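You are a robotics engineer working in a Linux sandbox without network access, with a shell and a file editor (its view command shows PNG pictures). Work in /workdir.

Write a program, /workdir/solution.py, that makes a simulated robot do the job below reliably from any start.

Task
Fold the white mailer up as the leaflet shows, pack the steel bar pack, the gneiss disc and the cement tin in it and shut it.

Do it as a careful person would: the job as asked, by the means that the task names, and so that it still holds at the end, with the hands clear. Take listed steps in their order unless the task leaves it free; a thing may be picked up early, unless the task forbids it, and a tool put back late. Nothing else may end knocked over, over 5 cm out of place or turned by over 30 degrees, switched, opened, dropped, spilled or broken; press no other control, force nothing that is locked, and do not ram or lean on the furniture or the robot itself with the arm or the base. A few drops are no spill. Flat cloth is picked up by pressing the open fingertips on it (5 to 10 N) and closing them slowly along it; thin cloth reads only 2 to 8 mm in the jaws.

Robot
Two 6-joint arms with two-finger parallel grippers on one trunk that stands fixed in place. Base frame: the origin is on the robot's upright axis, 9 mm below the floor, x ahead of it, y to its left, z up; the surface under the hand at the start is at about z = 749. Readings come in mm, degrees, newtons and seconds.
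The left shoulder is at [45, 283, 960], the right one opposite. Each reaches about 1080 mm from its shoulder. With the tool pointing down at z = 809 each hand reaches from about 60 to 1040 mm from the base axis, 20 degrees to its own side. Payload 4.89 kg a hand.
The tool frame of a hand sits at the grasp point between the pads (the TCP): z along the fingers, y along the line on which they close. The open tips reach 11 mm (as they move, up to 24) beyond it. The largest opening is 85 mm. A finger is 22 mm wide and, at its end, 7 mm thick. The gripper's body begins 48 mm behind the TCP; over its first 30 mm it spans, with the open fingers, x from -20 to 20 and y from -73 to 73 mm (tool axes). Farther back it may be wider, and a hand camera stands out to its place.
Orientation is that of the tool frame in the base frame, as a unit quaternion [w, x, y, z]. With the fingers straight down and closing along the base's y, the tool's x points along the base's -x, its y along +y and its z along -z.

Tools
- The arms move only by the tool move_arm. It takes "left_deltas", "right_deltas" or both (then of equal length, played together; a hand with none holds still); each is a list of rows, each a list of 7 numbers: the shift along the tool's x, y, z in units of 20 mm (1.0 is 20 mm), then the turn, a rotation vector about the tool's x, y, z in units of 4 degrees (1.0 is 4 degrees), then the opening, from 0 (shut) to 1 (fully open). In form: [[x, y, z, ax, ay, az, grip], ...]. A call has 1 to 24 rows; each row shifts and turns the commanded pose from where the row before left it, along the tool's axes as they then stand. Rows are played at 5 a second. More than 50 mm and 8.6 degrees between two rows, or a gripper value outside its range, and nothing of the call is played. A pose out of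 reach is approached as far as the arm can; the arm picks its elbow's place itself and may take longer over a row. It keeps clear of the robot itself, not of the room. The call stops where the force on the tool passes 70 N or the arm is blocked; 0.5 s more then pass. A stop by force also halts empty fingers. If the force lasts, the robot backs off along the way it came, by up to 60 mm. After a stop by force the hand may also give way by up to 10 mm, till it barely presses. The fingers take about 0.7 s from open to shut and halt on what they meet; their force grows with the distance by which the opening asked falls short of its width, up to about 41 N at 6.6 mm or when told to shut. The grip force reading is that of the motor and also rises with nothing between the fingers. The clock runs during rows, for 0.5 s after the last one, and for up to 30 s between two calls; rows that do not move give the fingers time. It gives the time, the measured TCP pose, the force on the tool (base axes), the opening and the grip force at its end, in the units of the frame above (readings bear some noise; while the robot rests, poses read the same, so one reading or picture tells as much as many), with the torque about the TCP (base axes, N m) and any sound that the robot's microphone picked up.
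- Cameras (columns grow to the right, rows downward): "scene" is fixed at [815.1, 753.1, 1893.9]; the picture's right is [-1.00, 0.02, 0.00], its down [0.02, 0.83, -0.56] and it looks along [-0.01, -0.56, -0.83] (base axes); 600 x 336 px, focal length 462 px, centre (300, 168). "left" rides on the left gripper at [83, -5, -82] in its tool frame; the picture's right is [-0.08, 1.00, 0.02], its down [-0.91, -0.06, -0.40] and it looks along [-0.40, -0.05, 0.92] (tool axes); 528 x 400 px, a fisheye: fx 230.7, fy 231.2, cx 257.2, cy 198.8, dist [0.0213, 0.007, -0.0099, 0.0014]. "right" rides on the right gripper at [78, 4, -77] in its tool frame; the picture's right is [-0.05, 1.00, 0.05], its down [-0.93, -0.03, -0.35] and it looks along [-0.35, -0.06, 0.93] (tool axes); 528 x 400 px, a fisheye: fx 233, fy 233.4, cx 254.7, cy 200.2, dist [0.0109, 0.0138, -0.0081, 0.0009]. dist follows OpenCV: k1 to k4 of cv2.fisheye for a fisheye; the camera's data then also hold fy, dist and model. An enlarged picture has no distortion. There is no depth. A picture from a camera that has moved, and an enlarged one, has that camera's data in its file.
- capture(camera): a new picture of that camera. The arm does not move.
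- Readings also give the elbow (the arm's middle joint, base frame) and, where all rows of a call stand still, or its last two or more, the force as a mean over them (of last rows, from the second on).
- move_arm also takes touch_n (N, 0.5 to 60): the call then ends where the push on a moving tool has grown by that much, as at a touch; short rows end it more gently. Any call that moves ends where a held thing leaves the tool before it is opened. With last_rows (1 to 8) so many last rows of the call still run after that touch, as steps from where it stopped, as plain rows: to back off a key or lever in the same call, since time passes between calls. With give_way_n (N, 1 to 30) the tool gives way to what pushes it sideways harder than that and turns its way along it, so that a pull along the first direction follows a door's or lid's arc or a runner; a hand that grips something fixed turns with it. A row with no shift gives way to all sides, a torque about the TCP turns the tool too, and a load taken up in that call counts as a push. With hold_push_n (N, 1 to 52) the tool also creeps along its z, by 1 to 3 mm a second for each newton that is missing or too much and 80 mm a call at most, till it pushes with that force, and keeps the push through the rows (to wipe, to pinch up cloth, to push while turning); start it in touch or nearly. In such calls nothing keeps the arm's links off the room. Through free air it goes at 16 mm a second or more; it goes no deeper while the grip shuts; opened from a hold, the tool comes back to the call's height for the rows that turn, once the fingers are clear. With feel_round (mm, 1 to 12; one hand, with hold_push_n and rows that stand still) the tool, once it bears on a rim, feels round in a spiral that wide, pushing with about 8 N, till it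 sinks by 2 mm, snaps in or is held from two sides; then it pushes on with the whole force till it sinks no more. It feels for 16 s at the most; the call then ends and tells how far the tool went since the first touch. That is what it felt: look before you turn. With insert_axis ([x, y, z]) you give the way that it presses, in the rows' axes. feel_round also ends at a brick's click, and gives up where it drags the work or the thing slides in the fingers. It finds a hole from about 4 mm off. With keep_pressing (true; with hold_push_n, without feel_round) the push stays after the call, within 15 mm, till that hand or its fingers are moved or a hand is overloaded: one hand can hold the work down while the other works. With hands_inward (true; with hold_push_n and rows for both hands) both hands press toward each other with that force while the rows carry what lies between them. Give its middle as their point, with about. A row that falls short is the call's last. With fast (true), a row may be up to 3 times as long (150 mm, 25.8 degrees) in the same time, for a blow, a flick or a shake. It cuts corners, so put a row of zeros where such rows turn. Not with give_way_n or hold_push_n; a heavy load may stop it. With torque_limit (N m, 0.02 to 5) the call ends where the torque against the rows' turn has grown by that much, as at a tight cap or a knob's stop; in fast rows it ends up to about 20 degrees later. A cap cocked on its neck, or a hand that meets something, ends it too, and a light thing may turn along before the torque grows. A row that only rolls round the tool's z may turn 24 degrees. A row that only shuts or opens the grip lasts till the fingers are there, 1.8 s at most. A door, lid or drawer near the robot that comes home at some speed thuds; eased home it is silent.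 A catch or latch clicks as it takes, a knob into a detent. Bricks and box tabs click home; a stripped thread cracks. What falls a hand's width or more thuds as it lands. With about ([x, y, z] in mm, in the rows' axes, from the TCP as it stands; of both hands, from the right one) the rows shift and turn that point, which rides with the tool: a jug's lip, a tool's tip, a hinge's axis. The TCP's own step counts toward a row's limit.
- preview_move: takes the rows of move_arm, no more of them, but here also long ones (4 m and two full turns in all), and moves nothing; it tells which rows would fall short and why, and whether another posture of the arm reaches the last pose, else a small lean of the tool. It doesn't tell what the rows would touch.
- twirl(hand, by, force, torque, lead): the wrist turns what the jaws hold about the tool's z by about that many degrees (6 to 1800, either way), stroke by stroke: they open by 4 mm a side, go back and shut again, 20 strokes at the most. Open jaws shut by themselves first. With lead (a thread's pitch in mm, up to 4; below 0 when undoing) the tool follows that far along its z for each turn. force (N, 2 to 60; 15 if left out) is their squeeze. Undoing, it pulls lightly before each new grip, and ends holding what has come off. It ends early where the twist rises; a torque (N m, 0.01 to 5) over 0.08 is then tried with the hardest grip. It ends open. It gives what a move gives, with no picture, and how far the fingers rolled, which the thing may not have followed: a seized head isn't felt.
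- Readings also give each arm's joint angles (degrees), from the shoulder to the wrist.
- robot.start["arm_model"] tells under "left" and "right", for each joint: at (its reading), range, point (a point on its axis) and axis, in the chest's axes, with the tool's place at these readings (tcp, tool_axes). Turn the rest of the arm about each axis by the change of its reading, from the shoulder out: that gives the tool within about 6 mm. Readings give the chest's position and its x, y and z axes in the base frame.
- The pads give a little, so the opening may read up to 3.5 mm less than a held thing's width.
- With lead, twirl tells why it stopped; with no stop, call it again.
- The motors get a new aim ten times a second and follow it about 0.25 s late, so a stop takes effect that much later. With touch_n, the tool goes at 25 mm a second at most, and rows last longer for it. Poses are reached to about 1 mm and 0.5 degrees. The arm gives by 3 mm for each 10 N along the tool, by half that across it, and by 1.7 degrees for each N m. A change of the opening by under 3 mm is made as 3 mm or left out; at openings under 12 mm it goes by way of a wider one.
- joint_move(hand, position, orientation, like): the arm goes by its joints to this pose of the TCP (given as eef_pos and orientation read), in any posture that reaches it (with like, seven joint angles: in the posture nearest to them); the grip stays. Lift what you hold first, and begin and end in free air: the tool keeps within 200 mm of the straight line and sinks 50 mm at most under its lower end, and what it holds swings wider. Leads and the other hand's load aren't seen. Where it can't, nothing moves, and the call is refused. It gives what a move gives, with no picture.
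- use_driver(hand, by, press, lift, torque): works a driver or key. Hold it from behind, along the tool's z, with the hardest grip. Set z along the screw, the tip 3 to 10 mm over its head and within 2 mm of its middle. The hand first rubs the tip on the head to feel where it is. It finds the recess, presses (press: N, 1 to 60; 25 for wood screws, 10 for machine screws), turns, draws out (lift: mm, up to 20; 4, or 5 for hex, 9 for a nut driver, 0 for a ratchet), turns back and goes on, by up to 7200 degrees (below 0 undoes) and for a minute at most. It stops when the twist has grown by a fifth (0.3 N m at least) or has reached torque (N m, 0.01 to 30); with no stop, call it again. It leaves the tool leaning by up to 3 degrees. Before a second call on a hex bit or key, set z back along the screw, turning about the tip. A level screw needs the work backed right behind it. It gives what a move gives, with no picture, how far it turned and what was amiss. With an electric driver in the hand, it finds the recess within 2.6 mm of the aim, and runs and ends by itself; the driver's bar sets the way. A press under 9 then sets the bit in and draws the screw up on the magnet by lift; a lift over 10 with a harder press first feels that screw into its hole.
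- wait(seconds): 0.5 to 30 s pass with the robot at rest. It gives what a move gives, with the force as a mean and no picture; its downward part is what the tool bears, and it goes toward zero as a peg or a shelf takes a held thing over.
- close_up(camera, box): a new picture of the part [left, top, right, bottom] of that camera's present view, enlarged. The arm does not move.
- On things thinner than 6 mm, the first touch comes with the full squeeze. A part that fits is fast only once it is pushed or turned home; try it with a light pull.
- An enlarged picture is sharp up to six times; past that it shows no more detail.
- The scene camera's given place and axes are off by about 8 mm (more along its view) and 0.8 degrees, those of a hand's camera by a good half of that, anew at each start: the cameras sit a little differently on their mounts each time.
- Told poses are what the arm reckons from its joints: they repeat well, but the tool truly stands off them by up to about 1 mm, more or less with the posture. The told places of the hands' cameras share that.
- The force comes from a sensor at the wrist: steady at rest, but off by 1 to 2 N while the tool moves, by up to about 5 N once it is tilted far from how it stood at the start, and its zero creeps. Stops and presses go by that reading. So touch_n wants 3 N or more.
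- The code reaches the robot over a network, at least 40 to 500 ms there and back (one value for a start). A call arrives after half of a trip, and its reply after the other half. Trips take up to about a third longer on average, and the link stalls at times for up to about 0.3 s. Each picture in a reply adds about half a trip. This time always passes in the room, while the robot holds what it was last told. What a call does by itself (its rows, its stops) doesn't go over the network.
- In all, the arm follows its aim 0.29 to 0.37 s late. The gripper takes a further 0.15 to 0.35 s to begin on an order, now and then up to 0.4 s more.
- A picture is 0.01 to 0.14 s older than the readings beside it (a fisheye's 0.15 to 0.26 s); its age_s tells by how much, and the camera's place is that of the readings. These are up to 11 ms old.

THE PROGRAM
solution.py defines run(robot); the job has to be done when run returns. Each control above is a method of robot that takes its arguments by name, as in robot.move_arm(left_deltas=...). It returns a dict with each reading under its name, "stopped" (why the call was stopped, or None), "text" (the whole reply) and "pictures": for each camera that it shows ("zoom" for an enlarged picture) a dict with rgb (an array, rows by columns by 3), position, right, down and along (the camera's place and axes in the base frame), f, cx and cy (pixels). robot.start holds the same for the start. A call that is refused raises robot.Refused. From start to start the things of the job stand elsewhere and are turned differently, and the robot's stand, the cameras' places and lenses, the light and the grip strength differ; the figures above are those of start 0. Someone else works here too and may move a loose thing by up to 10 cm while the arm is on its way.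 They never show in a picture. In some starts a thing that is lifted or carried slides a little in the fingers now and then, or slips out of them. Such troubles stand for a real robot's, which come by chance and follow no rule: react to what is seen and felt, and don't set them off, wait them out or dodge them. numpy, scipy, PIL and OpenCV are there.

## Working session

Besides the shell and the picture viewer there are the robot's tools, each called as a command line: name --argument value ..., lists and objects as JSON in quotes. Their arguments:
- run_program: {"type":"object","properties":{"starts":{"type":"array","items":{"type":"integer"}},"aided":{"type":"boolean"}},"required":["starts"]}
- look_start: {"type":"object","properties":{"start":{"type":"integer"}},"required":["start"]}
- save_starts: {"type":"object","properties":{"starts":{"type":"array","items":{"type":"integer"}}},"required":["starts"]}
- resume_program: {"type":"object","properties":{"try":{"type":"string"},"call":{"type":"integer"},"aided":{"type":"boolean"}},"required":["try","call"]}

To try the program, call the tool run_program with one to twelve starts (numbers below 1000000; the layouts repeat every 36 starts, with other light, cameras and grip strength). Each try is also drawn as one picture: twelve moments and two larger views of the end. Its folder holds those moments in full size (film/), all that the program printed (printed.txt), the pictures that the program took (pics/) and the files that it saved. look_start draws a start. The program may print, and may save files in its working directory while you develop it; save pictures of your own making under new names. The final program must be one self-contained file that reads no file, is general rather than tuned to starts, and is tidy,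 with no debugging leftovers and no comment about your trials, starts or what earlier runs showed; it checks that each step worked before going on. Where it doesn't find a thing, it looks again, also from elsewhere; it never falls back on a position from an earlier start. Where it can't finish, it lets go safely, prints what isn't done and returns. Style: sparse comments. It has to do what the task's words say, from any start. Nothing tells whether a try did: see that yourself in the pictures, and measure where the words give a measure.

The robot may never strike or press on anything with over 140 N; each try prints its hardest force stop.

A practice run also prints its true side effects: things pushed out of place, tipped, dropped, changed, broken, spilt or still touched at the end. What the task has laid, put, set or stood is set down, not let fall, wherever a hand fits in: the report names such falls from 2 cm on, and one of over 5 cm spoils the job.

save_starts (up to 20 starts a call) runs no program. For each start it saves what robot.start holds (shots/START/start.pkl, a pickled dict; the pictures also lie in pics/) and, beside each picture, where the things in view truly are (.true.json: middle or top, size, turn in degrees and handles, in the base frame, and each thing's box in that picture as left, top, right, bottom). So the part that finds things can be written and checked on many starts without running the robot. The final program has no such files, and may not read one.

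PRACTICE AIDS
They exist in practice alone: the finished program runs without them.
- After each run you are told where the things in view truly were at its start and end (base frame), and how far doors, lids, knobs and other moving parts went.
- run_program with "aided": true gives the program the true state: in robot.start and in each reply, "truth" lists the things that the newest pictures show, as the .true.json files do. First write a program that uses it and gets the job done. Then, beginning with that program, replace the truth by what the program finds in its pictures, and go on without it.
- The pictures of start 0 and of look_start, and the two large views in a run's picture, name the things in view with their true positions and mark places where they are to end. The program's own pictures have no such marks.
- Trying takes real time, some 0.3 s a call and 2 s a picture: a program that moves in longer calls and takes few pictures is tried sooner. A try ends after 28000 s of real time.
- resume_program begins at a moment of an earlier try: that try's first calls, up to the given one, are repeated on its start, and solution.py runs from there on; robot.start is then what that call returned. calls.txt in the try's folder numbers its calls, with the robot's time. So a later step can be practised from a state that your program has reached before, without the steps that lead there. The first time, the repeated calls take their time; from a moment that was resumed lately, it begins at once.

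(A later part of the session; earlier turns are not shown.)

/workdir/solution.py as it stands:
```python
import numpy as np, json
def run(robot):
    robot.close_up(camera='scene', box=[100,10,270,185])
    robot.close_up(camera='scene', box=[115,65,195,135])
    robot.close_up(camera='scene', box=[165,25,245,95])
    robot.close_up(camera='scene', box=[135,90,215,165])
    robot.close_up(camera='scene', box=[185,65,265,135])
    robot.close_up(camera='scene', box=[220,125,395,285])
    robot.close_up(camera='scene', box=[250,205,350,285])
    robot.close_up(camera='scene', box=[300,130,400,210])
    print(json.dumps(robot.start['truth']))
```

run_program --starts '[0]' --aided true

```text
start 0: the program ran to its end; ended at 1 s after 8 calls; force stops 0; side effects: none; picture: runs/003_start0/film.png
truly, at the start (base frame, mm): white mailer middle [732.0, 113.0, 751.0], turned -128.0 degrees; steel bar pack middle [1037.0, 122.0, 758.0], turned 152.0 degrees; white mailer inside top [735.0, 111.0, 752.0], turned -128.0 degrees; gneiss disc middle [630.0, -230.0, 759.0], turned 66.0 degrees; cement tin middle [521.0, -98.0, 758.0], turned 52.0 degrees; white mailer front wall middle [659.0, 170.0, 751.0], turned to 0.0 degrees (shut 90.0, open 0.0); white mailer right front ear middle [582.0, 69.0, 751.0], turned to -0.0 degrees (shut 90.0, open 0.0); white mailer right inner wall middle [607.0, -48.0, 751.0], turned to 0.0 degrees (shut 90.0, open 0.0); white mailer right wall top middle [628.0, -21.0, 751.0], turned to 0.0 degrees (shut 90.0, open 0.0); white mailer left front ear middle [737.0, 270.0, 751.0], turned to -0.0 degrees (shut 90.0, open 0.0); white mailer right outer wall middle [649.0, 7.0, 751.0], turned to 0.0 degrees (shut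 90.0, open 0.0); white mailer right back ear middle [727.0, -43.0, 751.0], turned to 0.0 degrees (shut 90.0, open 0.0); white mailer left outer wall middle [815.0, 220.0, 751.0], turned to 0.0 degrees (shut 90.0, open 0.0); white mailer right lid wing middle [808.0, -91.0, 751.0], turned to 0.0 degrees (shut 90.0, open 0.0); white mailer left wall top middle [836.0, 248.0, 751.0], turned to 0.0 degrees (shut 90.0, open 0.0); white mailer back wall middle [806.0, 56.0, 751.0], turned to -0.0 degrees (shut 90.0, open 0.0)
truly, at the end (base frame, mm): white mailer middle [732.0, 113.0, 751.0], turned -128.0 degrees; steel bar pack middle [1037.0, 122.0, 758.0], turned 152.0 degrees; white mailer inside top [735.0, 111.0, 752.0], turned -128.0 degrees; gneiss disc middle [630.0, -230.0, 759.0], turned 66.0 degrees; cement tin middle [521.0, -98.0, 758.0], turned 52.0 degrees; white mailer front wall middle [659.0, 170.0, 751.0], turned to 0.0 degrees (shut 90.0, open 0.0); white mailer right front ear middle [582.0, 69.0, 751.0], turned to -0.0 degrees (shut 90.0, open 0.0); white mailer right inner wall middle [607.0, -48.0, 751.0], turned to 0.0 degrees (shut 90.0, open 0.0); white mailer right wall top middle [628.0, -21.0, 751.0], turned to 0.0 degrees (shut 90.0, open 0.0); white mailer left front ear middle [737.0, 270.0, 751.0], turned to -0.0 degrees (shut 90.0, open 0.0); white mailer right outer wall middle [649.0, 7.0, 751.0], turned to 0.0 degrees (shut 90.0, open 0.0); white mailer right back ear middle [727.0, -43.0, 751.0], turned to 0.0 degrees (shut 90.0, open 0.0); white mailer left outer wall middle [815.0, 220.0, 751.0], turned to 0.0 degrees (shut 90.0, open 0.0); white mailer right lid wing middle [808.0, -91.0, 751.0], turned to 0.0 degrees (shut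 90.0, open 0.0); white mailer left wall top middle [836.0, 248.0, 751.0], turned to 0.0 degrees (shut 90.0, open 0.0); white mailer back wall middle [806.0, 56.0, 751.0], turned to -0.0 degrees (shut 90.0, open 0.0)
truly, parts that move: white mailer front wall turns from 90 (shut) to 0 (open) degrees: 0 at the start, 0 to 0 on the way, 0 at the end; white mailer right front ear turns from 90 (shut) to 0 (open) degrees: -0 at the start, -0 to -0 on the way, -0 at the end; white mailer right inner wall turns from 90 (shut) to 0 (open) degrees: 0 at the start, 0 to 0 on the way, 0 at the end; white mailer right wall top turns from 90 (shut) to 0 (open) degrees: 0 at the start, 0 to 0 on the way, 0 at the end; white mailer left front ear turns from 90 (shut) to 0 (open) degrees: -0 at the start, -0 to -0 on the way, -0 at the end; white mailer right outer wall turns from 90 (shut) to 0 (open) degrees: 0 at the start, 0 to 0 on the way, 0 at the end; white mailer right back ear turns from 90 (shut) to 0 (open) degrees: 0 at the start, 0 to 0 on the way, 0 at the end; white mailer left outer wall turns from 90 (shut) to 0 (open) degrees: 0 at the start, 0 to 0 on the way, 0 at the end
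-230.0, 759.0], "size": [52.0, 52.0, 19.0], "yaw": 66.0, "tilt": 0, "foot_top_z": [749.0, 769.0]}, {"name": "cement tin", "centre": [521.0, -98.0, 758.0], "size": [54.0, 54.0, 18.0], "yaw": 52.0, "tilt": 0, "foot_top_z": [749.0, 767.0]}, {"name": "white mailer front wall", "centre": [659.0, 170.0, 751.0], "moves": "turns", "axis": [0.61, 0.79, 0.0], "pivot": [683.0, 151.0, 751.0], "now": 0.0, "shut_open": [90.0, 0.0]}, {"name": "white mailer right front ear", "centre": [582.0, 69.0, 751.0], "handles": [[571.0, 49.0, 751.0]], "moves": "turns", "axis": [-0.79, 0.61, 0.0], "pivot": [597.0, 92.0, 751.0], "now": -0.0, "shut_open": [90.0, 0.0]}, {"name": "white mailer right inner wall", "centre": [607.0, -48.0, 751.0], "handles": [[593.0, -66.0, 751.0]], "moves": "turns", "axis": [-0.79, 0.61, 0.0], "pivot": [626.0, -23.0, 751.0], "now": 0.0, "shut_open": [90.0, 0.0]}, {"name": "white mailer right wall top", "centre": [628.0, -21.0, 751.0], "moves": "turns", "axis": [-0.79, 0.61, 0.0], "pivot": [630.0, -18.0, 751.0], "now": 0.0, "shut_open": [90.0, 0.0]}, {"name": "white mailer left front ear", "centre": [737.0, 270.0, 751.0], "handles": [[754.0, 285.0, 751.0]], "moves": "turns", "axis": [0.79, -0.61, 0.0], "pivot": [719.0, 250.0, 751.0], "now": -0.0, "shut_open": [90.0, 0.0]}, {"name": "white mailer right outer wall", "centre": [649.0, 7.0, 751.0], "moves": "turns", "axis": [-0.79, 0.61, 0.0], "pivot": [669.0, 32.0, 751.0], "now": 0.0, "shut_open": [90.0, 0.0]}, {"name": "white mailer right back ear", "centre": [727.0, -43.0, 751.0], "handles": [[710.0, -58.0, 751.0]], "moves": "turns", "axis": [-0.79, 0.61, 0.0], "pivot": [745.0, -23.0, 751.0], "now": 0.0, "shut_open": [90.0, 0.0]}, {"name": "white mailer left outer wall", "centre": [815.0, 220.0, 751.0], "moves": "turns", "axis":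 [0.79, -0.61, 0.0], "pivot": [795.0, 195.0, 751.0], "now": 0.0, "shut_open": [90.0, 0.0]}, {"name": "white mailer right lid wing", "centre": [808.0, -91.0, 751.0], "handles": [[804.0, -117.0, 751.0]], "moves": "turns", "axis": [-0.79, 0.61, 0.0], "pivot": [820.0, -71.0, 751.0], "now": 0.0, "shut_open": [90.0, 0.0]}, {"name": "white mailer left wall top", "centre": [836.0, 248.0, 751.0], "moves": "turns", "axis": [0.79, -0.61, 0.0], "pivot": [834.0, 245.0, 751.0], "now": 0.0, "shut_open": [90.0, 0.0]}, {"name": "white mailer back wall", "centre": [806.0, 56.0, 751.0], "moves": "turns", "axis": [-0.61, -0.79, 0.0], "pivot": [781.0, 76.0, 751.0], "now": -0.0, "shut_open": [90.0, 0.0]}]
```

View /tmp/m1.png

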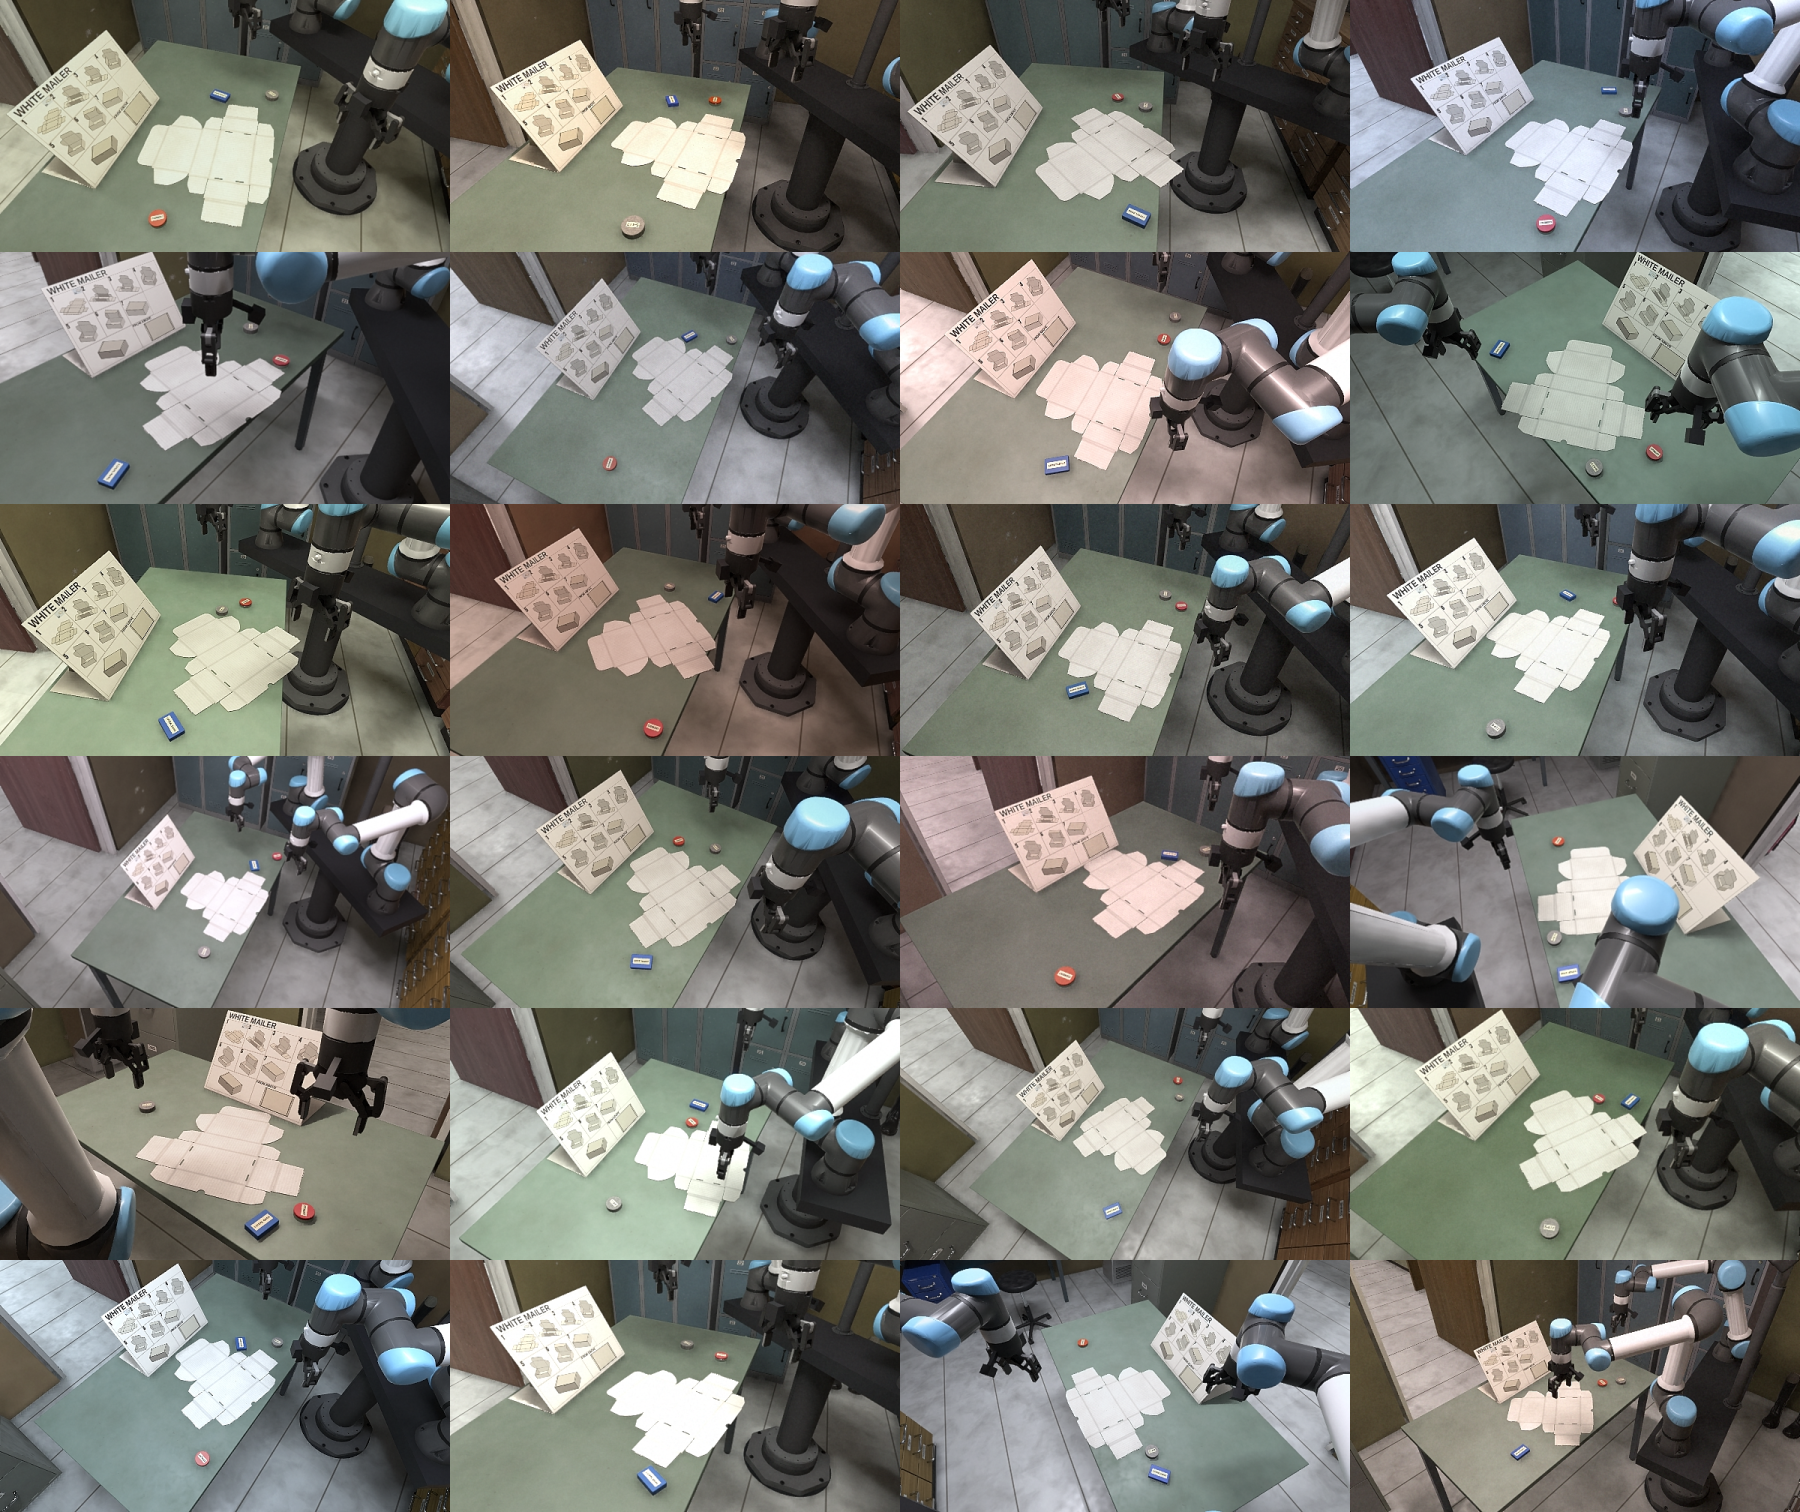

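```bash
cd /workdir; ls runs/003_start0 runs/003_start0/pics; python3 -c "
import cv2,glob
for f in sorted(glob.glob('runs/003_start0/pics/*.png')): print(f,cv2.imread(f).shape)
"; python3 - <<'E'
import json,glob
import numpy as np
R={}
for i in range(36):
    T={}
    for f in glob.glob(f'/workdir/shots/{i}/pics/*.true.json'):
        for t in json.load(open(f))['things']: T[t['name']]=t
    m=T['white mailer']; a=np.radians(m['yaw']); c=np.array(m['centre'])
    M=np.array([[np.cos(a),np.sin(a),0],[-np.sin(a),np.cos(a),0],[0,0,1]])
    for n,t in T.items():
        if 'pivot' in t:
            R.setdefault(n,[]).append(np.r_[M@(t['centre']-c),M@(t['pivot']-c),M@np.array(t['axis']),M@(t['handles'][0]-c) if 'handles' in t else np.zeros(3),t['now'],t['shut_open']])
        elif 'inside' in n: R.setdefault(n,[]).append(M@(t['top']-c))
np.set_printoptions(precision=1,suppress=True,linewidth=200)
for n,v in R.items(): print(n[13:],len(v),np.mean(v,0),np.std(v,0)[[0,1,3,4,12] if len(v[0])>3 else [0,1]])
E
```

```text
runs/003_start0:
calls.txt
film
film.png
pics
printed.txt
solution.py

runs/003_start0/pics:
000_left.json
000_left.png
000_right.json
000_right.png
000_scene.json
000_scene.png
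001_zoom.json
001_zoom.png
002_zoom.json
002_zoom.png
003_zoom.json
003_zoom.png
004_zoom.json
004_zoom.png
005_zoom.json
005_zoom.png
006_zoom.json
006_zoom.png
007_zoom.json
007_zoom.png
008_zoom.json
008_zoom.png
runs/003_start0/pics/000_left.png (400, 528, 3)
runs/003_start0/pics/000_right.png (400, 528, 3)
runs/003_start0/pics/000_scene.png (336, 600, 3)
runs/003_start0/pics/001_zoom.png (336, 600, 3)
runs/003_start0/pics/002_zoom.png (336, 600, 3)
runs/003_start0/pics/003_zoom.png (336, 600, 3)
runs/003_start0/pics/004_zoom.png (336, 600, 3)
runs/003_start0/pics/005_zoom.png (336, 600, 3)
runs/003_start0/pics/006_zoom.png (336, 600, 3)
runs/003_start0/pics/007_zoom.png (336, 600, 3)
runs/003_start0/pics/008_zoom.png (336, 600, 3)
inside 36 [-0.   4.1  1.6] [0.3 0.3]
front wall 34 [ -0.1 -92.7   0.   -0.1 -61.5   0.   -1.   -0.    0.    0.    0.    0.    0.   90.    0. ] [0.6 0.4 0.5 0.5 0. ]
right front ear 33 [127.4 -91.6   0.   99.9 -93.7   0.    0.   -1.    0.  149.4 -87.6   0.    0.   90.    0. ] [0.8 0.8 0.6 0.7 0. ]
right inner wall 32 [204.2   0.2   0.  173.1   0.2   0.    0.   -1.    0.  227.3   0.1   0.    0.   90.    0. ] [0.4 1.2 0.4 1.1 0. ]
right wall top 34 [169.8   0.2   0.  166.2   0.1   0.    0.   -1.    0.    0.    0.    0.    0.   90.    0. ] [0.5 1.1 0.3 1.1 0. ]
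left front ear 33 [-127.4  -91.8    0.   -99.9  -93.8    0.    -0.     1.     0.  -149.3  -87.8    0.     0.    90.     0. ] [0.7 0.9 0.6 0.7 0. ]
right outer wall 32 [135.    0.1   0.  103.3   0.    0.    0.   -1.    0.    0.    0.    0.    0.   90.    0. ] [0.4 0.8 0.4 0.7 0. ]
right back ear 27 [127.1  91.9   0.   99.7  93.9   0.    0.   -1.    0.  149.2  87.9   0.    0.   90.    0. ] [0.6 0.8 0.5 0.6 0. ]
left outer wall 26 [-135.1    0.1    0.  -103.4   -0.1    0.     0.     1.     0.     0.     0.     0.     0.    90.     0. ] [0.5 1.  0.4 0.7 0. ]
right lid wing 21 [114.8 185.8   0.   91.5 183.1   0.    0.   -1.    0.  137.4 198.6   0.    0.   90.    0. ] [0.8 0.7 0.8 0.5 0. ]
left wall top 25 [-170.     0.     0.  -166.2    0.1    0.     0.     1.     0.     0.     0.     0.     0.    90.     0. ] [0.3 1.1 0.5 1.2 0. ]
back wall 21 [-0.  93.2  0.  -0.1 61.4  0.   1.   0.   0.   0.   0.   0.   0.  90.   0. ] [0.7 0.4 0.7 0.4 0. ]
left inner wall 21 [-204.1    0.1    0.  -173.2    0.1    0.     0.     1.     0.  -227.4    0.1    0.     0.    90.     0. ] [0.4 1.3 0.5 1.2 0. ]
left lid wing 9 [-115.3  185.6    0.   -92.   182.7    0.     0.     1.     0.  -137.9  198.1    0.     0.    90.     0. ] [1.4 0.9 1.3 0.8 0. ]
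tuck flap 14 [ -1.  272.3   0.   -0.7 244.    0.    1.    0.    0.   -1.  292.3   0.    0.   90.    0. ] [0.9 0.4 0.8 0.5 0. ]
lid 14 [ -0.5 184.4   0.   -0.5 124.5   0.    1.    0.    0.    0.    0.    0.    0.   90.    0. ] [0.7 0.5 0.5 0.5 0. ]
left back ear 16 [-127.4   91.7    0.  -100.    93.8    0.     0.     1.     0.  -149.5   87.7    0.     0.    90.     0. ] [0.8 1.  0.8 0.9 0. ]
```

```bash
cd /workdir; cat > mont.py <<'E'
#!/usr/bin/env python3
import sys,cv2,numpy as np
out=sys.argv[1]; cols=int(sys.argv[2]); sc=float(sys.argv[3])
ims=[cv2.imread(f) for f in sys.argv[4:]]
h=max(i.shape[0] for i in ims); w=max(i.shape[1] for i in ims)
o=[]
for f,i in zip(sys.argv[4:],ims):
    c=np.zeros((h,w,3),np.uint8); c[:i.shape[0],:i.shape[1]]=i
    c=cv2.resize(c,None,fx=sc,fy=sc,interpolation=cv2.INTER_CUBIC if sc>1 else cv2.INTER_AREA)
    cv2.putText(c,f.split('/')[-1][:-4],(3,14),0,.5,(0,255,255),1); o.append(c)
while len(o)%cols: o.append(np.zeros_like(o[0]))
cv2.imwrite(out,np.vstack([np.hstack(o[r:r+cols]) for r in range(0,len(o),cols)]))
E
chmod +x mont.py; ./mont.py /tmp/m.png 2 1.4 runs/003_start0/pics/00[2-5]_zoom.png runs/003_start0/pics/00[78]_zoom.png
```

```text
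(no output)
```

View /tmp/m.png

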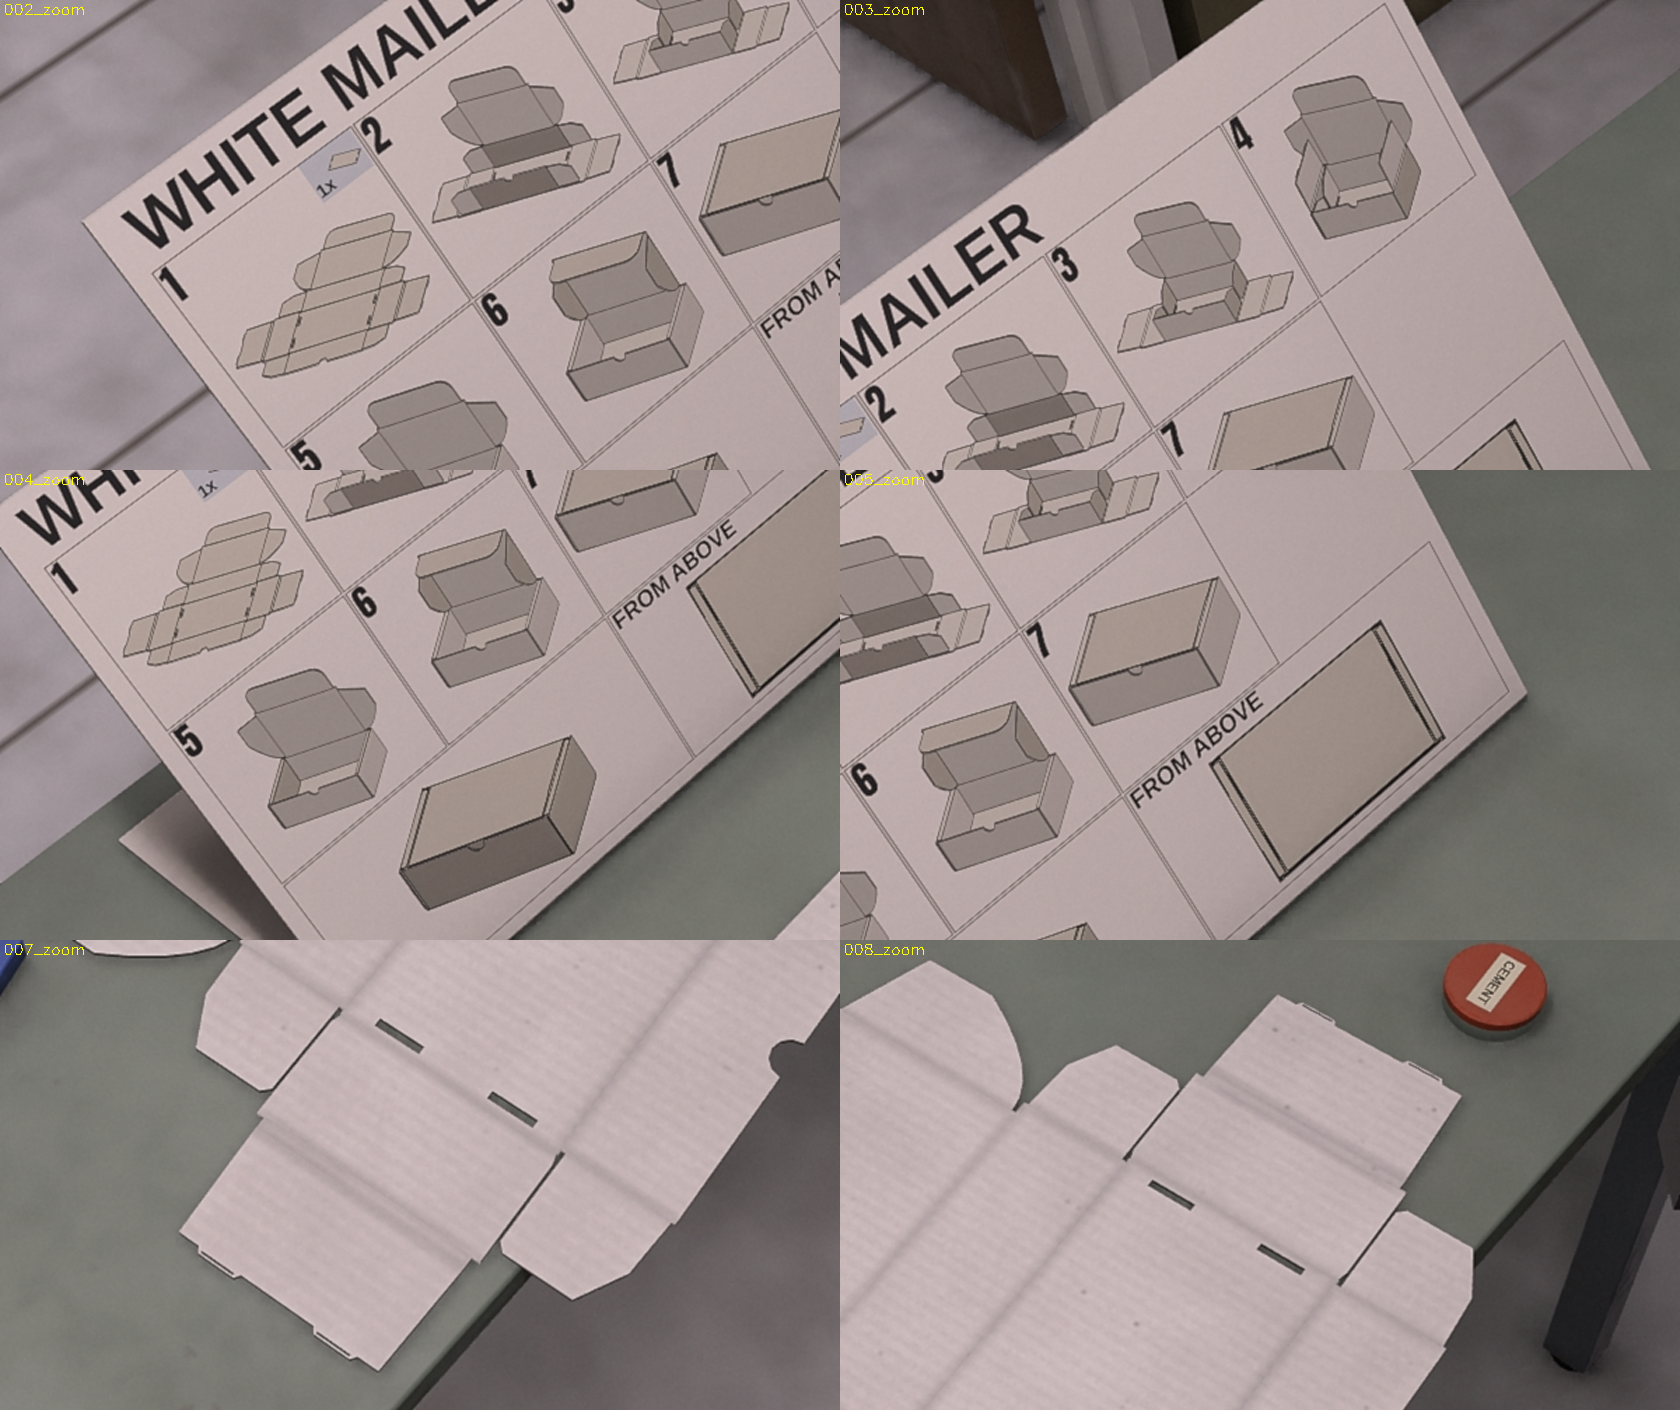

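```bash
cd /workdir; mkdir -p src
cat > src/lib0.py <<'E'
import numpy as np, json, time
from scipy.spatial.transform import Rotation as Rot
LOG=open('log.txt','w')
np.set_printoptions(precision=1,suppress=True,linewidth=200)
def log(*a): print(*a,file=LOG,flush=True)
def V(*a): return np.array(a,float)
def unit(v): v=np.asarray(v,float); return v/np.linalg.norm(v)
def rot(axis,deg): return Rot.from_rotvec(unit(axis)*np.radians(deg)).as_matrix()
def frame(z,x):
    z=unit(z); x=unit(x-z*np.dot(x,z)); return np.c_[x,np.cross(z,x),z]
X,Y,Z=np.eye(3)
TIP=24.
class Rig:
    def __init__(s,robot):
        s.robot=robot; s.r=robot.start; s.T={}; s.cmd={}; s.note(s.r)
        s.g={h:min(1,s.r[h+'_grip_width']/85) for h in('left','right')}
        for h in s.g:
            s.cmd[h]=s.pose(h)
            if s.g[h]<.1: s.g[h]=0
    def note(s,r):
        if 'left_eef_pos' in r: s.r=r
        t=r.get('truth') or []
        if isinstance(t,dict): t=t['things']
        for k in t: s.T[k['name'].replace('white mailer ','')]=k
    def pose(s,h):
        q=s.r[h+'_orientation']
        return V(*s.r[h+'_eef_pos']),Rot.from_quat([*q[1:],q[0]]).as_matrix()
    def force(s,h): return V(*s.r[h+'_wrist_force'])
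    def box(s):
        m=s.T['white mailer']; s.o=V(*m['centre']); s.o[2]=m['foot_top_z'][0]; s.B=rot(Z,m['yaw'])
    def P(s,tip,R,g=None):
        R=s.B@R; return (s.o+s.B@V(*tip)-TIP*R[:,2],R,g)
    def tip(s,h):
        p,R=s.pose(h); return s.B.T@(p+TIP*R[:,2]-s.o)
    def go(s,v=40,w=8,hold=0,**k):
        paths={h:k.pop(h) for h in('left','right') if h in k}
        rows={h:[] for h in paths}; ends={h:[] for h in paths}
        cur={h:(*s.cmd[h],s.g[h]) for h in paths}
        for i in range(max(len(p) for p in paths.values())):
            to={h:p[min(i,len(p)-1)] for h,p in paths.items()}
            rv={h:Rot.from_matrix(cur[h][1].T@to[h][1]).as_rotvec() for h in paths}
            n=int(np.ceil(max(max(np.linalg.norm(to[h][0]-cur[h][0])/v,np.degrees(np.linalg.norm(rv[h]))/w,1e-3) for h in paths)))
            for h in paths:
                p,R,g=cur[h]; d=(to[h][0]-p)/n
                if to[h][2] is not None: g=to[h][2]
                for j in range(n):
                    rows[h].append([*(R.T@d/20),*(np.degrees(rv[h])/n/4),g])
                    p=p+d; R=R@Rot.from_rotvec(rv[h]/n).as_matrix(); ends[h].append((p,R))
                cur[h]=(p,R,g)
        for h in paths:
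            for j in range(hold): rows[h].append([0]*6+[cur[h][2]]); ends[h].append(ends[h][-1])
        N=len(rows[h])
        for a in range(0,N,24):
            r=s.robot.move_arm(**{h+'_deltas':[[float(x) for x in q] for q in rows[h][a:a+24]] for h in paths},**k); s.note(r)
            for h in paths:
                b=min(N,a+24)-1
                s.cmd[h]=ends[h][b]; s.g[h]=rows[h][b][6]
            if r['stopped'] or 'hold_push_n' in k:
                for h in paths: s.cmd[h]=s.pose(h)
                log('STOP',r['stopped']); return r['stopped']
    def rel(s,h,d,g=None):
        p,R=s.cmd[h]; return (p+s.B@V(*d),R,g)
    def st(s,tag,*names):
        log(tag,'t=%.1f'%s.r['clock'],*[f"{h[0]}{s.tip(h)} F{s.B.T@s.force(h)}" for h in('left','right')],{n:s.T[n]['now'] for n in names if n in s.T},s.T['white mailer']['centre'],s.T['white mailer']['yaw'])
E
cat > src/e1.py <<'E'
def run(robot):
    g=Rig(robot); g.box()
    RH=frame(V(-.6,-.3,-1),V(1,0,0))
    t=time.time()
    g.go(right=[g.P((50,25,120),RH,0),g.P((50,25,22),RH)])
    log(time.time()-t,g.r['text'],g.r.keys(),list(g.r['pictures']))
    g.go(right=[g.rel('right',(0,0,-25))],v=3,touch_n=10); g.st('touch'); log(g.r['text'])
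    g.go(right=[g.rel('right',(0,0,0))],hold=3); g.st('zero')
    g.go(right=[g.rel('right',(0,0,-2))],hold=3); g.st('down2')
    g.go(right=[g.rel('right',(0,0,0))],hold=3); g.st('zero')
    # friction lift of the left side panel
    RL=frame(-Z,-Y)
    g.go(left=[g.P((-255,0,120),RL,0),g.P((-255,0,15),RL)])
    g.go(left=[g.rel('left',(0,0,-25))],v=2,touch_n=4); g.st('table')
    z=g.tip('left')[2]+g.force('left')[2]*.3
    g.go(left=[g.P((-255,0,z+5),RL)],hold=2); g.st('up5')
    g.cmd['left']=g.pose('left')
    g.go(left=[g.P((-255,0,z+.5),RL)],hold=2); g.st('up.5')
    N=('left outer wall','left wall top','left inner wall')
    g.go(left=[g.rel('left',(20,0,0))],v=1.5,touch_n=4); g.st('edge',*N)
    for i in range(8):
        g.go(left=[g.rel('left',(.1+.15*i,0,3))],v=2,hold=2); g.st('lift',*N)
    g.note(robot.capture(camera='left')); g.st('pic',*N)
    g.note(robot.close_up(camera='scene',box=[220,185,380,285])); g.st('pic',*N)
E
cat src/lib0.py src/e1.py > solution.py
```

```text
(no output)
```

run_program --starts '[0]' --aided true

```text
start 0: the program ran to its end; ended at 37 s after 20 calls; force stops 0; side effects: sp box is still touched; picture: runs/004_start0/film.png
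truly, at the start (base frame, mm): white mailer middle [732.0, 113.0, 751.0], turned -128.0 degrees; steel bar pack middle [1037.0, 122.0, 758.0], turned 152.0 degrees; white mailer inside top [735.0, 111.0, 752.0], turned -128.0 degrees; gneiss disc middle [630.0, -230.0, 759.0], turned 66.0 degrees; cement tin middle [521.0, -98.0, 758.0], turned 52.0 degrees; white mailer front wall middle [659.0, 170.0, 751.0], turned to 0.0 degrees (shut 90.0, open 0.0); white mailer right front ear middle [582.0, 69.0, 751.0], turned to -0.0 degrees (shut 90.0, open 0.0); white mailer right inner wall middle [607.0, -48.0, 751.0], turned to 0.0 degrees (shut 90.0, open 0.0); white mailer right wall top middle [628.0, -21.0, 751.0], turned to 0.0 degrees (shut 90.0, open 0.0); white mailer left front ear middle [737.0, 270.0, 751.0], turned to -0.0 degrees (shut 90.0, open 0.0); white mailer right outer wall middle [649.0, 7.0, 751.0], turned to 0.0 degrees (shut 90.0, open 0.0); white mailer right back ear middle [727.0, -43.0, 751.0], turned to 0.0 degrees (shut 90.0, open 0.0); white mailer left outer wall middle [815.0, 220.0, 751.0], turned to 0.0 degrees (shut 90.0, open 0.0); white mailer right lid wing middle [808.0, -91.0, 751.0], turned to 0.0 degrees (shut 90.0, open 0.0); white mailer left wall top middle [836.0, 248.0, 751.0], turned to 0.0 degrees (shut 90.0, open 0.0); white mailer back wall middle [806.0, 56.0, 751.0], turned to -0.0 degrees (shut 90.0, open 0.0)
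truly, at the end (base frame, mm): white mailer middle [731.0, 111.0, 751.0], turned -128.0 degrees; steel bar pack middle [1037.0, 122.0, 758.0], turned 152.0 degrees; white mailer inside top [734.0, 109.0, 752.0], turned -128.0 degrees; gneiss disc middle [630.0, -230.0, 759.0], turned 66.0 degrees; cement tin middle [521.0, -98.0, 758.0], turned 52.0 degrees; white mailer left inner wall middle [855.0, 273.0, 751.0], turned to 0.0 degrees (shut 90.0, open 0.0); white mailer left wall top middle [834.0, 246.0, 751.0], turned to 0.0 degrees (shut 90.0, open 0.0); white mailer right outer wall middle [648.0, 4.0, 751.0], turned to 0.0 degrees (shut 90.0, open 0.0); white mailer back wall middle [805.0, 55.0, 751.0], turned to -0.0 degrees (shut 90.0, open 0.0); white mailer right back ear middle [726.0, -45.0, 751.0], turned to 0.0 degrees (shut 90.0, open 0.0); white mailer left outer wall middle [813.0, 218.0, 751.0], turned to 0.0 degrees (shut 90.0, open 0.0); white mailer right wall top middle [627.0, -23.0, 751.0], turned to -0.0 degrees (shut 90.0, open 0.0); white mailer front wall middle [657.0, 168.0, 751.0], turned to -0.0 degrees (shut 90.0, open 0.0); white mailer right front ear middle [580.0, 66.0, 751.0], turned to 0.0 degrees (shut 90.0, open 0.0); white mailer right inner wall middle [606.0, -50.0, 751.0], turned to -0.0 degrees (shut 90.0, open 0.0); white mailer left back ear middle [881.0, 156.0, 751.0], turned to 0.0 degrees (shut 90.0, open 0.0)
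truly, parts that move: white mailer front wall turns from 90 (shut) to 0 (open) degrees: 0 at the start, 0 to 0 on the way, -0 at the end; white mailer right front ear turns from 90 (shut) to 0 (open) degrees: -0 at the start, -0 to -0 on the way, 0 at the end; white mailer right inner wall turns from 90 (shut) to 0 (open) degrees: 0 at the start, 0 to 0 on the way, -0 at the end; white mailer right wall top turns from 90 (shut) to 0 (open) degrees: 0 at the start, 0 to 0 on the way, -0 at the end; white mailer left front ear turns from 90 (shut) to 0 (open) degrees: -0 at the start, -0 to -0 on the way, 0 at the end; white mailer right outer wall turns from 90 (shut) to 0 (open) degrees: 0 at the start, 0 to 0 on the way, 0 at the end; white mailer right back ear turns from 90 (shut) to 0 (open) degrees: 0 at the start, 0 to 0 on the way, 0 at the end; white mailer left outer wall turns from 90 (shut) to 0 (open) degrees: 0 at the start, 0 to 0 on the way, 0 at the end
```

```bash
cd /workdir; d=$(ls -d runs/* | tail -1); ls $d $d/pics; cat $d/log.txt; cat $d/calls.txt | head -8
```

```text
runs/004_start0:
calls.txt
film
film.png
log.txt
pics
printed.txt
solution.py

runs/004_start0/pics:
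000_left.json
000_left.png
000_right.json
000_right.png
000_scene.json
000_scene.png
024_left.json
024_left.png
026_zoom.json
026_zoom.png
2.418729305267334 clock: 3.2
left_eef_pos: [507.8, 235.1, 1018.4]
left_orientation: [0.0, 0.001, 1.0, 0.0]
left_wrist_force: [0.3, 0.1, -0.4]
left_wrist_torque: [-0.01, 0.05, -0.01]
left_grip_width: 85.1
left_grip_force: 0.1
left_joint angles: [6.4, -0.8, 0.0, 109.3, 108.5, 90.0, 6.3]
left_elbow: [52.8, 414.1, 1384.9]
right_eef_pos: [718.8, 45.2, 791.1]
right_orientation: [0.167, -0.386, 0.876, 0.236]
right_wrist_force: [1.6, -0.3, 0.8]
right_wrist_torque: [-0.02, 0.19, 0.08]
right_grip_width: 0.0
right_grip_force: 32.8
right_joint angles: [17.0, 49.8, 0.0, 84.2, 151.6, 60.8, -25.9]
right_elbow: [368.0, -318.0, 1234.1]
right joints allow a turn about the tool's z of: [200.0, -150.0]
chest position: [0.0, -0.2, 960.0]
chest axes: [[1.0, 0.0, -0.0001], [0.0, 1.0, 0.0], [0.0001, 0.0, 1.0]] dict_keys(['stopped', 'text', 'clock', 'left_eef_pos', 'left_orientation', 'left_wrist_force', 'left_wrist_torque', 'left_grip_width', 'left_grip_force', 'left_joint angles', 'left_elbow', 'right_eef_pos', 'right_orientation', 'right_wrist_force', 'right_wrist_torque', 'right_grip_width', 'right_grip_force', 'right_joint angles', 'right_elbow', "right joints allow a turn about the tool's z of", 'chest position', 'chest axes', 'truth', 'pictures']) []
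STOP stopped in row 9 (right hand): the force on the tool changed by as much as was asked; the commanded pose now lies on the row's line, as far along as the tool got
touch t=5.6 l[  41.8 -252.   245.5] F[-0.1  0.  -0.1] r[49.9 25.4  9.2] F[-1.8  0.5  2.5] {} [732.0, 113.0, 751.0] -128.0
clock: 5.6
left_eef_pos: [507.7, 235.2, 1018.5]
left_orientation: [0.0, 0.001, 1.0, 0.0]
left_wrist_force: [0.1, 0.1, -0.1]
left_wrist_torque: [-0.01, 0.02, 0.0]
left_grip_width: 85.1
left_grip_force: 0.0
left_joint angles: [6.4, -0.8, 0.0, 109.3, 108.5, 90.0, 6.3]
left_elbow: [52.8, 414.1, 1384.9]
right_eef_pos: [718.7, 45.0, 778.2]
right_orientation: [0.167, -0.386, 0.876, 0.237]
right_wrist_force: [1.5, 1.1, 2.5]
right_wrist_torque: [-0.06, 0.14, 0.06]
right_grip_width: 0.0
right_grip_force: 33.3
right_joint angles: [17.0, 51.0, 0.0, 84.2, 152.8, 60.8, -25.9]
right_elbow: [374.0, -316.9, 1227.0]
right joints allow a turn about the tool's z of: [200.0, -150.0]
chest position: [-0.1, -0.2, 960.0]
chest axes: [[1.0, 0.0, 0.0], [0.0, 1.0, 0.0], [0.0, 0.0, 1.0]]
stopped in row 9 (right hand): the force on the tool changed by as much as was asked; the commanded pose now lies on the row's line, as far along as the tool got
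zero t=7.2 l[  41.9 -251.9  245.5] F[-0.3  0.   0.3] r[49.9 25.5  9.2] F[-2.   0.6  2.7] {} [732.0, 113.0, 751.0] -128.0
down2 t=8.8 l[  41.9 -252.   245.5] F[-0.2 -0.   0.1] r[49.8 25.4  8.8] F[-0.9  0.   6.5] {} [732.0, 113.0, 751.0] -128.0
zero t=10.4 l[  41.9 -252.   245.5] F[-0.   0.2  0.1] r[49.8 25.4  8.8] F[-0.9  0.3  6.4] {} [732.0, 113.0, 751.0] -128.0
STOP stopped in row 11 (left hand): the force on the tool changed by as much as was asked; the commanded pose now lies on the row's line, as far along as the tool got
table t=17.0 l[-255.7   -0.2    0.4] F[0.3 0.3 0.9] r[49.9 25.5  9.2] F[-2.   0.2  2.3] {} [732.0, 113.0, 751.0] -128.0
up5 t=18.4 l[-254.7    0.2    5.5] F[-0.1  0.  -0.2] r[49.9 25.5  9.3] F[-1.7  0.4  2.2] {} [732.0, 113.0, 751.0] -128.0
up.5 t=19.8 l[-255.    -0.7    1.1] F[ 0.2  0.4 -0.4] r[49.9 25.5  9.3] F[-2.2  0.6  2.4] {} [732.0, 113.0, 751.0] -128.0
STOP stopped in row 14 (left hand): the force on the tool changed by as much as was asked; the commanded pose now lies on the row's line, as far along as the tool got
edge t=23.4 l[-238.7   -0.1    1.2] F[0.1 0.1 0. ] r[50.6 25.7  9.6] F[-1.   1.1  0.9] {'left outer wall': 0.0, 'left wall top': 0.0, 'left inner wall': 0.0} [731.0, 111.0, 751.0] -128.0
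lift t=25.0 l[-239.    -0.3    4. ] F[-0.1  0.2 -0.1] r[50.5 25.5  9.7] F[-1.2  1.   0.7] {'left outer wall': 0.0, 'left wall top': 0.0, 'left inner wall': 0.0} [731.0, 111.0, 751.0] -128.0
lift t=26.6 l[-239.    -0.3    7.2] F[0.  0.1 0. ] r[50.5 25.5  9.7] F[-1.   0.8  0.6] {'left outer wall': 0.0, 'left wall top': 0.0, 'left inner wall': 0.0} [731.0, 111.0, 751.0] -128.0
lift t=28.2 l[-238.9   -0.2    9.8] F[-0.   0.5 -0.2] r[50.5 25.5  9.7] F[-1.   0.9  0.7] {'left outer wall': 0.0, 'left wall top': 0.0, 'left inner wall': 0.0} [731.0, 111.0, 751.0] -128.0
lift t=29.8 l[-237.6   -0.2   13.1] F[-0.1 -0.2  0. ] r[50.5 25.5  9.7] F[-1.2  0.9  0.5] {'left outer wall': 0.0, 'left wall top': 0.0, 'left inner wall': 0.0} [731.0, 111.0, 751.0] -128.0
lift t=31.5 l[-237.8   -0.3   15.7] F[-0.1  0.   0. ] r[50.5 25.5  9.7] F[-1.3  0.8  0.6] {'left outer wall': 0.0, 'left wall top': 0.0, 'left inner wall': 0.0} [731.0, 111.0, 751.0] -128.0
lift t=33.1 l[-236.3   -0.7   19. ] F[ 0.1 -0.6  0.2] r[50.5 25.5  9.7] F[-1.1  0.9  0.7] {'left outer wall': 0.0, 'left wall top': 0.0, 'left inner wall': 0.0} [731.0, 111.0, 751.0] -128.0
lift t=34.7 l[-235.9   -0.1   22.2] F[-0.  -0.1 -0.1] r[50.5 25.5  9.7] F[-1.1  0.8  0.6] {'left outer wall': 0.0, 'left wall top': 0.0, 'left inner wall': 0.0} [731.0, 111.0, 751.0] -128.0
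lift t=36.4 l[-234.4   -0.5   24.9] F[-0.3  0.  -0.1] r[50.5 25.5  9.7] F[-0.8  0.8  0.8] {'left outer wall': 0.0, 'left wall top': 0.0, 'left inner wall': 0.0} [731.0, 111.0, 751.0] -128.0
pic t=36.4 l[-234.4   -0.5   24.9] F[-0.3  0.  -0.1] r[50.5 25.5  9.7] F[-0.8  0.8  0.8] {'left outer wall': 0.0, 'left wall top': 0.0, 'left inner wall': 0.0} [731.0, 111.0, 751.0] -128.0
pic t=36.4 l[-234.4   -0.5   24.9] F[-0.3  0.  -0.1] r[50.5 25.5  9.7] F[-0.8  0.8  0.8] {'left outer wall': 0.0, 'left wall top': 0.0, 'left inner wall': 0.0} [731.0, 111.0, 751.0] -128.0
1 3.2 s move_arm
2 5.6 s move_arm
3 7.2 s move_arm
4 8.8 s move_arm
5 10.4 s move_arm
6 14.1 s move_arm
7 17.0 s move_arm
8 18.4 s move_arm
```

```bash
cd /workdir; cat > src/e1.py <<'E'
def run(robot):
    g=Rig(robot); g.box()
    RH=frame(V(-.6,-.3,-1),V(1,0,0))
    RL=frame(-Z,-Y)
    g.go(right=[g.P((50,25,120),RH,0),g.P((50,25,12),RH)],left=[g.P((-255,0,120),RL,0),g.P((-255,0,10),RL)])
    g.note(robot.capture(camera='left'))
    g.go(right=[g.rel('right',(0,0,0))],hold=4,hold_push_n=30,keep_pressing=True); g.st('press')
    g.go(left=[g.rel('left',(0,0,-25))],v=2,touch_n=4); g.st('table')
    z=g.tip('left')[2]
    g.go(left=[g.P((-250,0,z+.7),RL)],hold=2); g.st('up.5')
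    N=('left outer wall','left wall top','left inner wall')
    g.go(left=[g.rel('left',(20,0,0))],v=1.5,touch_n=4); g.st('edge',*N)
    g.go(left=[g.rel('left',(1,0,0))],hold=2); g.st('push',*N)
    g.go(left=[g.rel('left',(.7,0,0))],hold=2); g.st('push',*N)
    for i in range(10):
        g.go(left=[g.rel('left',(.1+.1*i,0,3))],v=2,hold=2); g.st('lift',*N)
    g.note(robot.close_up(camera='scene',box=[220,185,380,285])); g.st('pic',*N)
    g.note(robot.capture(camera='left')); g.st('pic',*N)
    g.go(left=[g.rel('left',(-20,0,0))],v=2,hold=2); g.st('release',*N)
    # front wall from below
    RL=frame(V(0,1,-.6),Z)
    g.go(left=[g.rel('left',(0,0,80)),g.P((-40,-170,60),RL),g.P((-40,-150,-12),RL),g.P((-40,-112,-12),RL)],v=25)
    g.note(robot.capture(camera='left')); N=('front wall',); g.st('under',*N)
E
cat src/lib0.py src/e1.py > solution.py; cat > last.sh <<'E'
#!/bin/bash
cd /workdir; d=$(ls -dt runs/* | head -1); echo $d; ls $d/pics | grep png | grep -v ^000 | tr '\n' ' '; echo; sed 's/the force on the tool changed by as much.*/touch/' $d/log.txt
E
chmod +x last.sh
```

```text
(no output)
```

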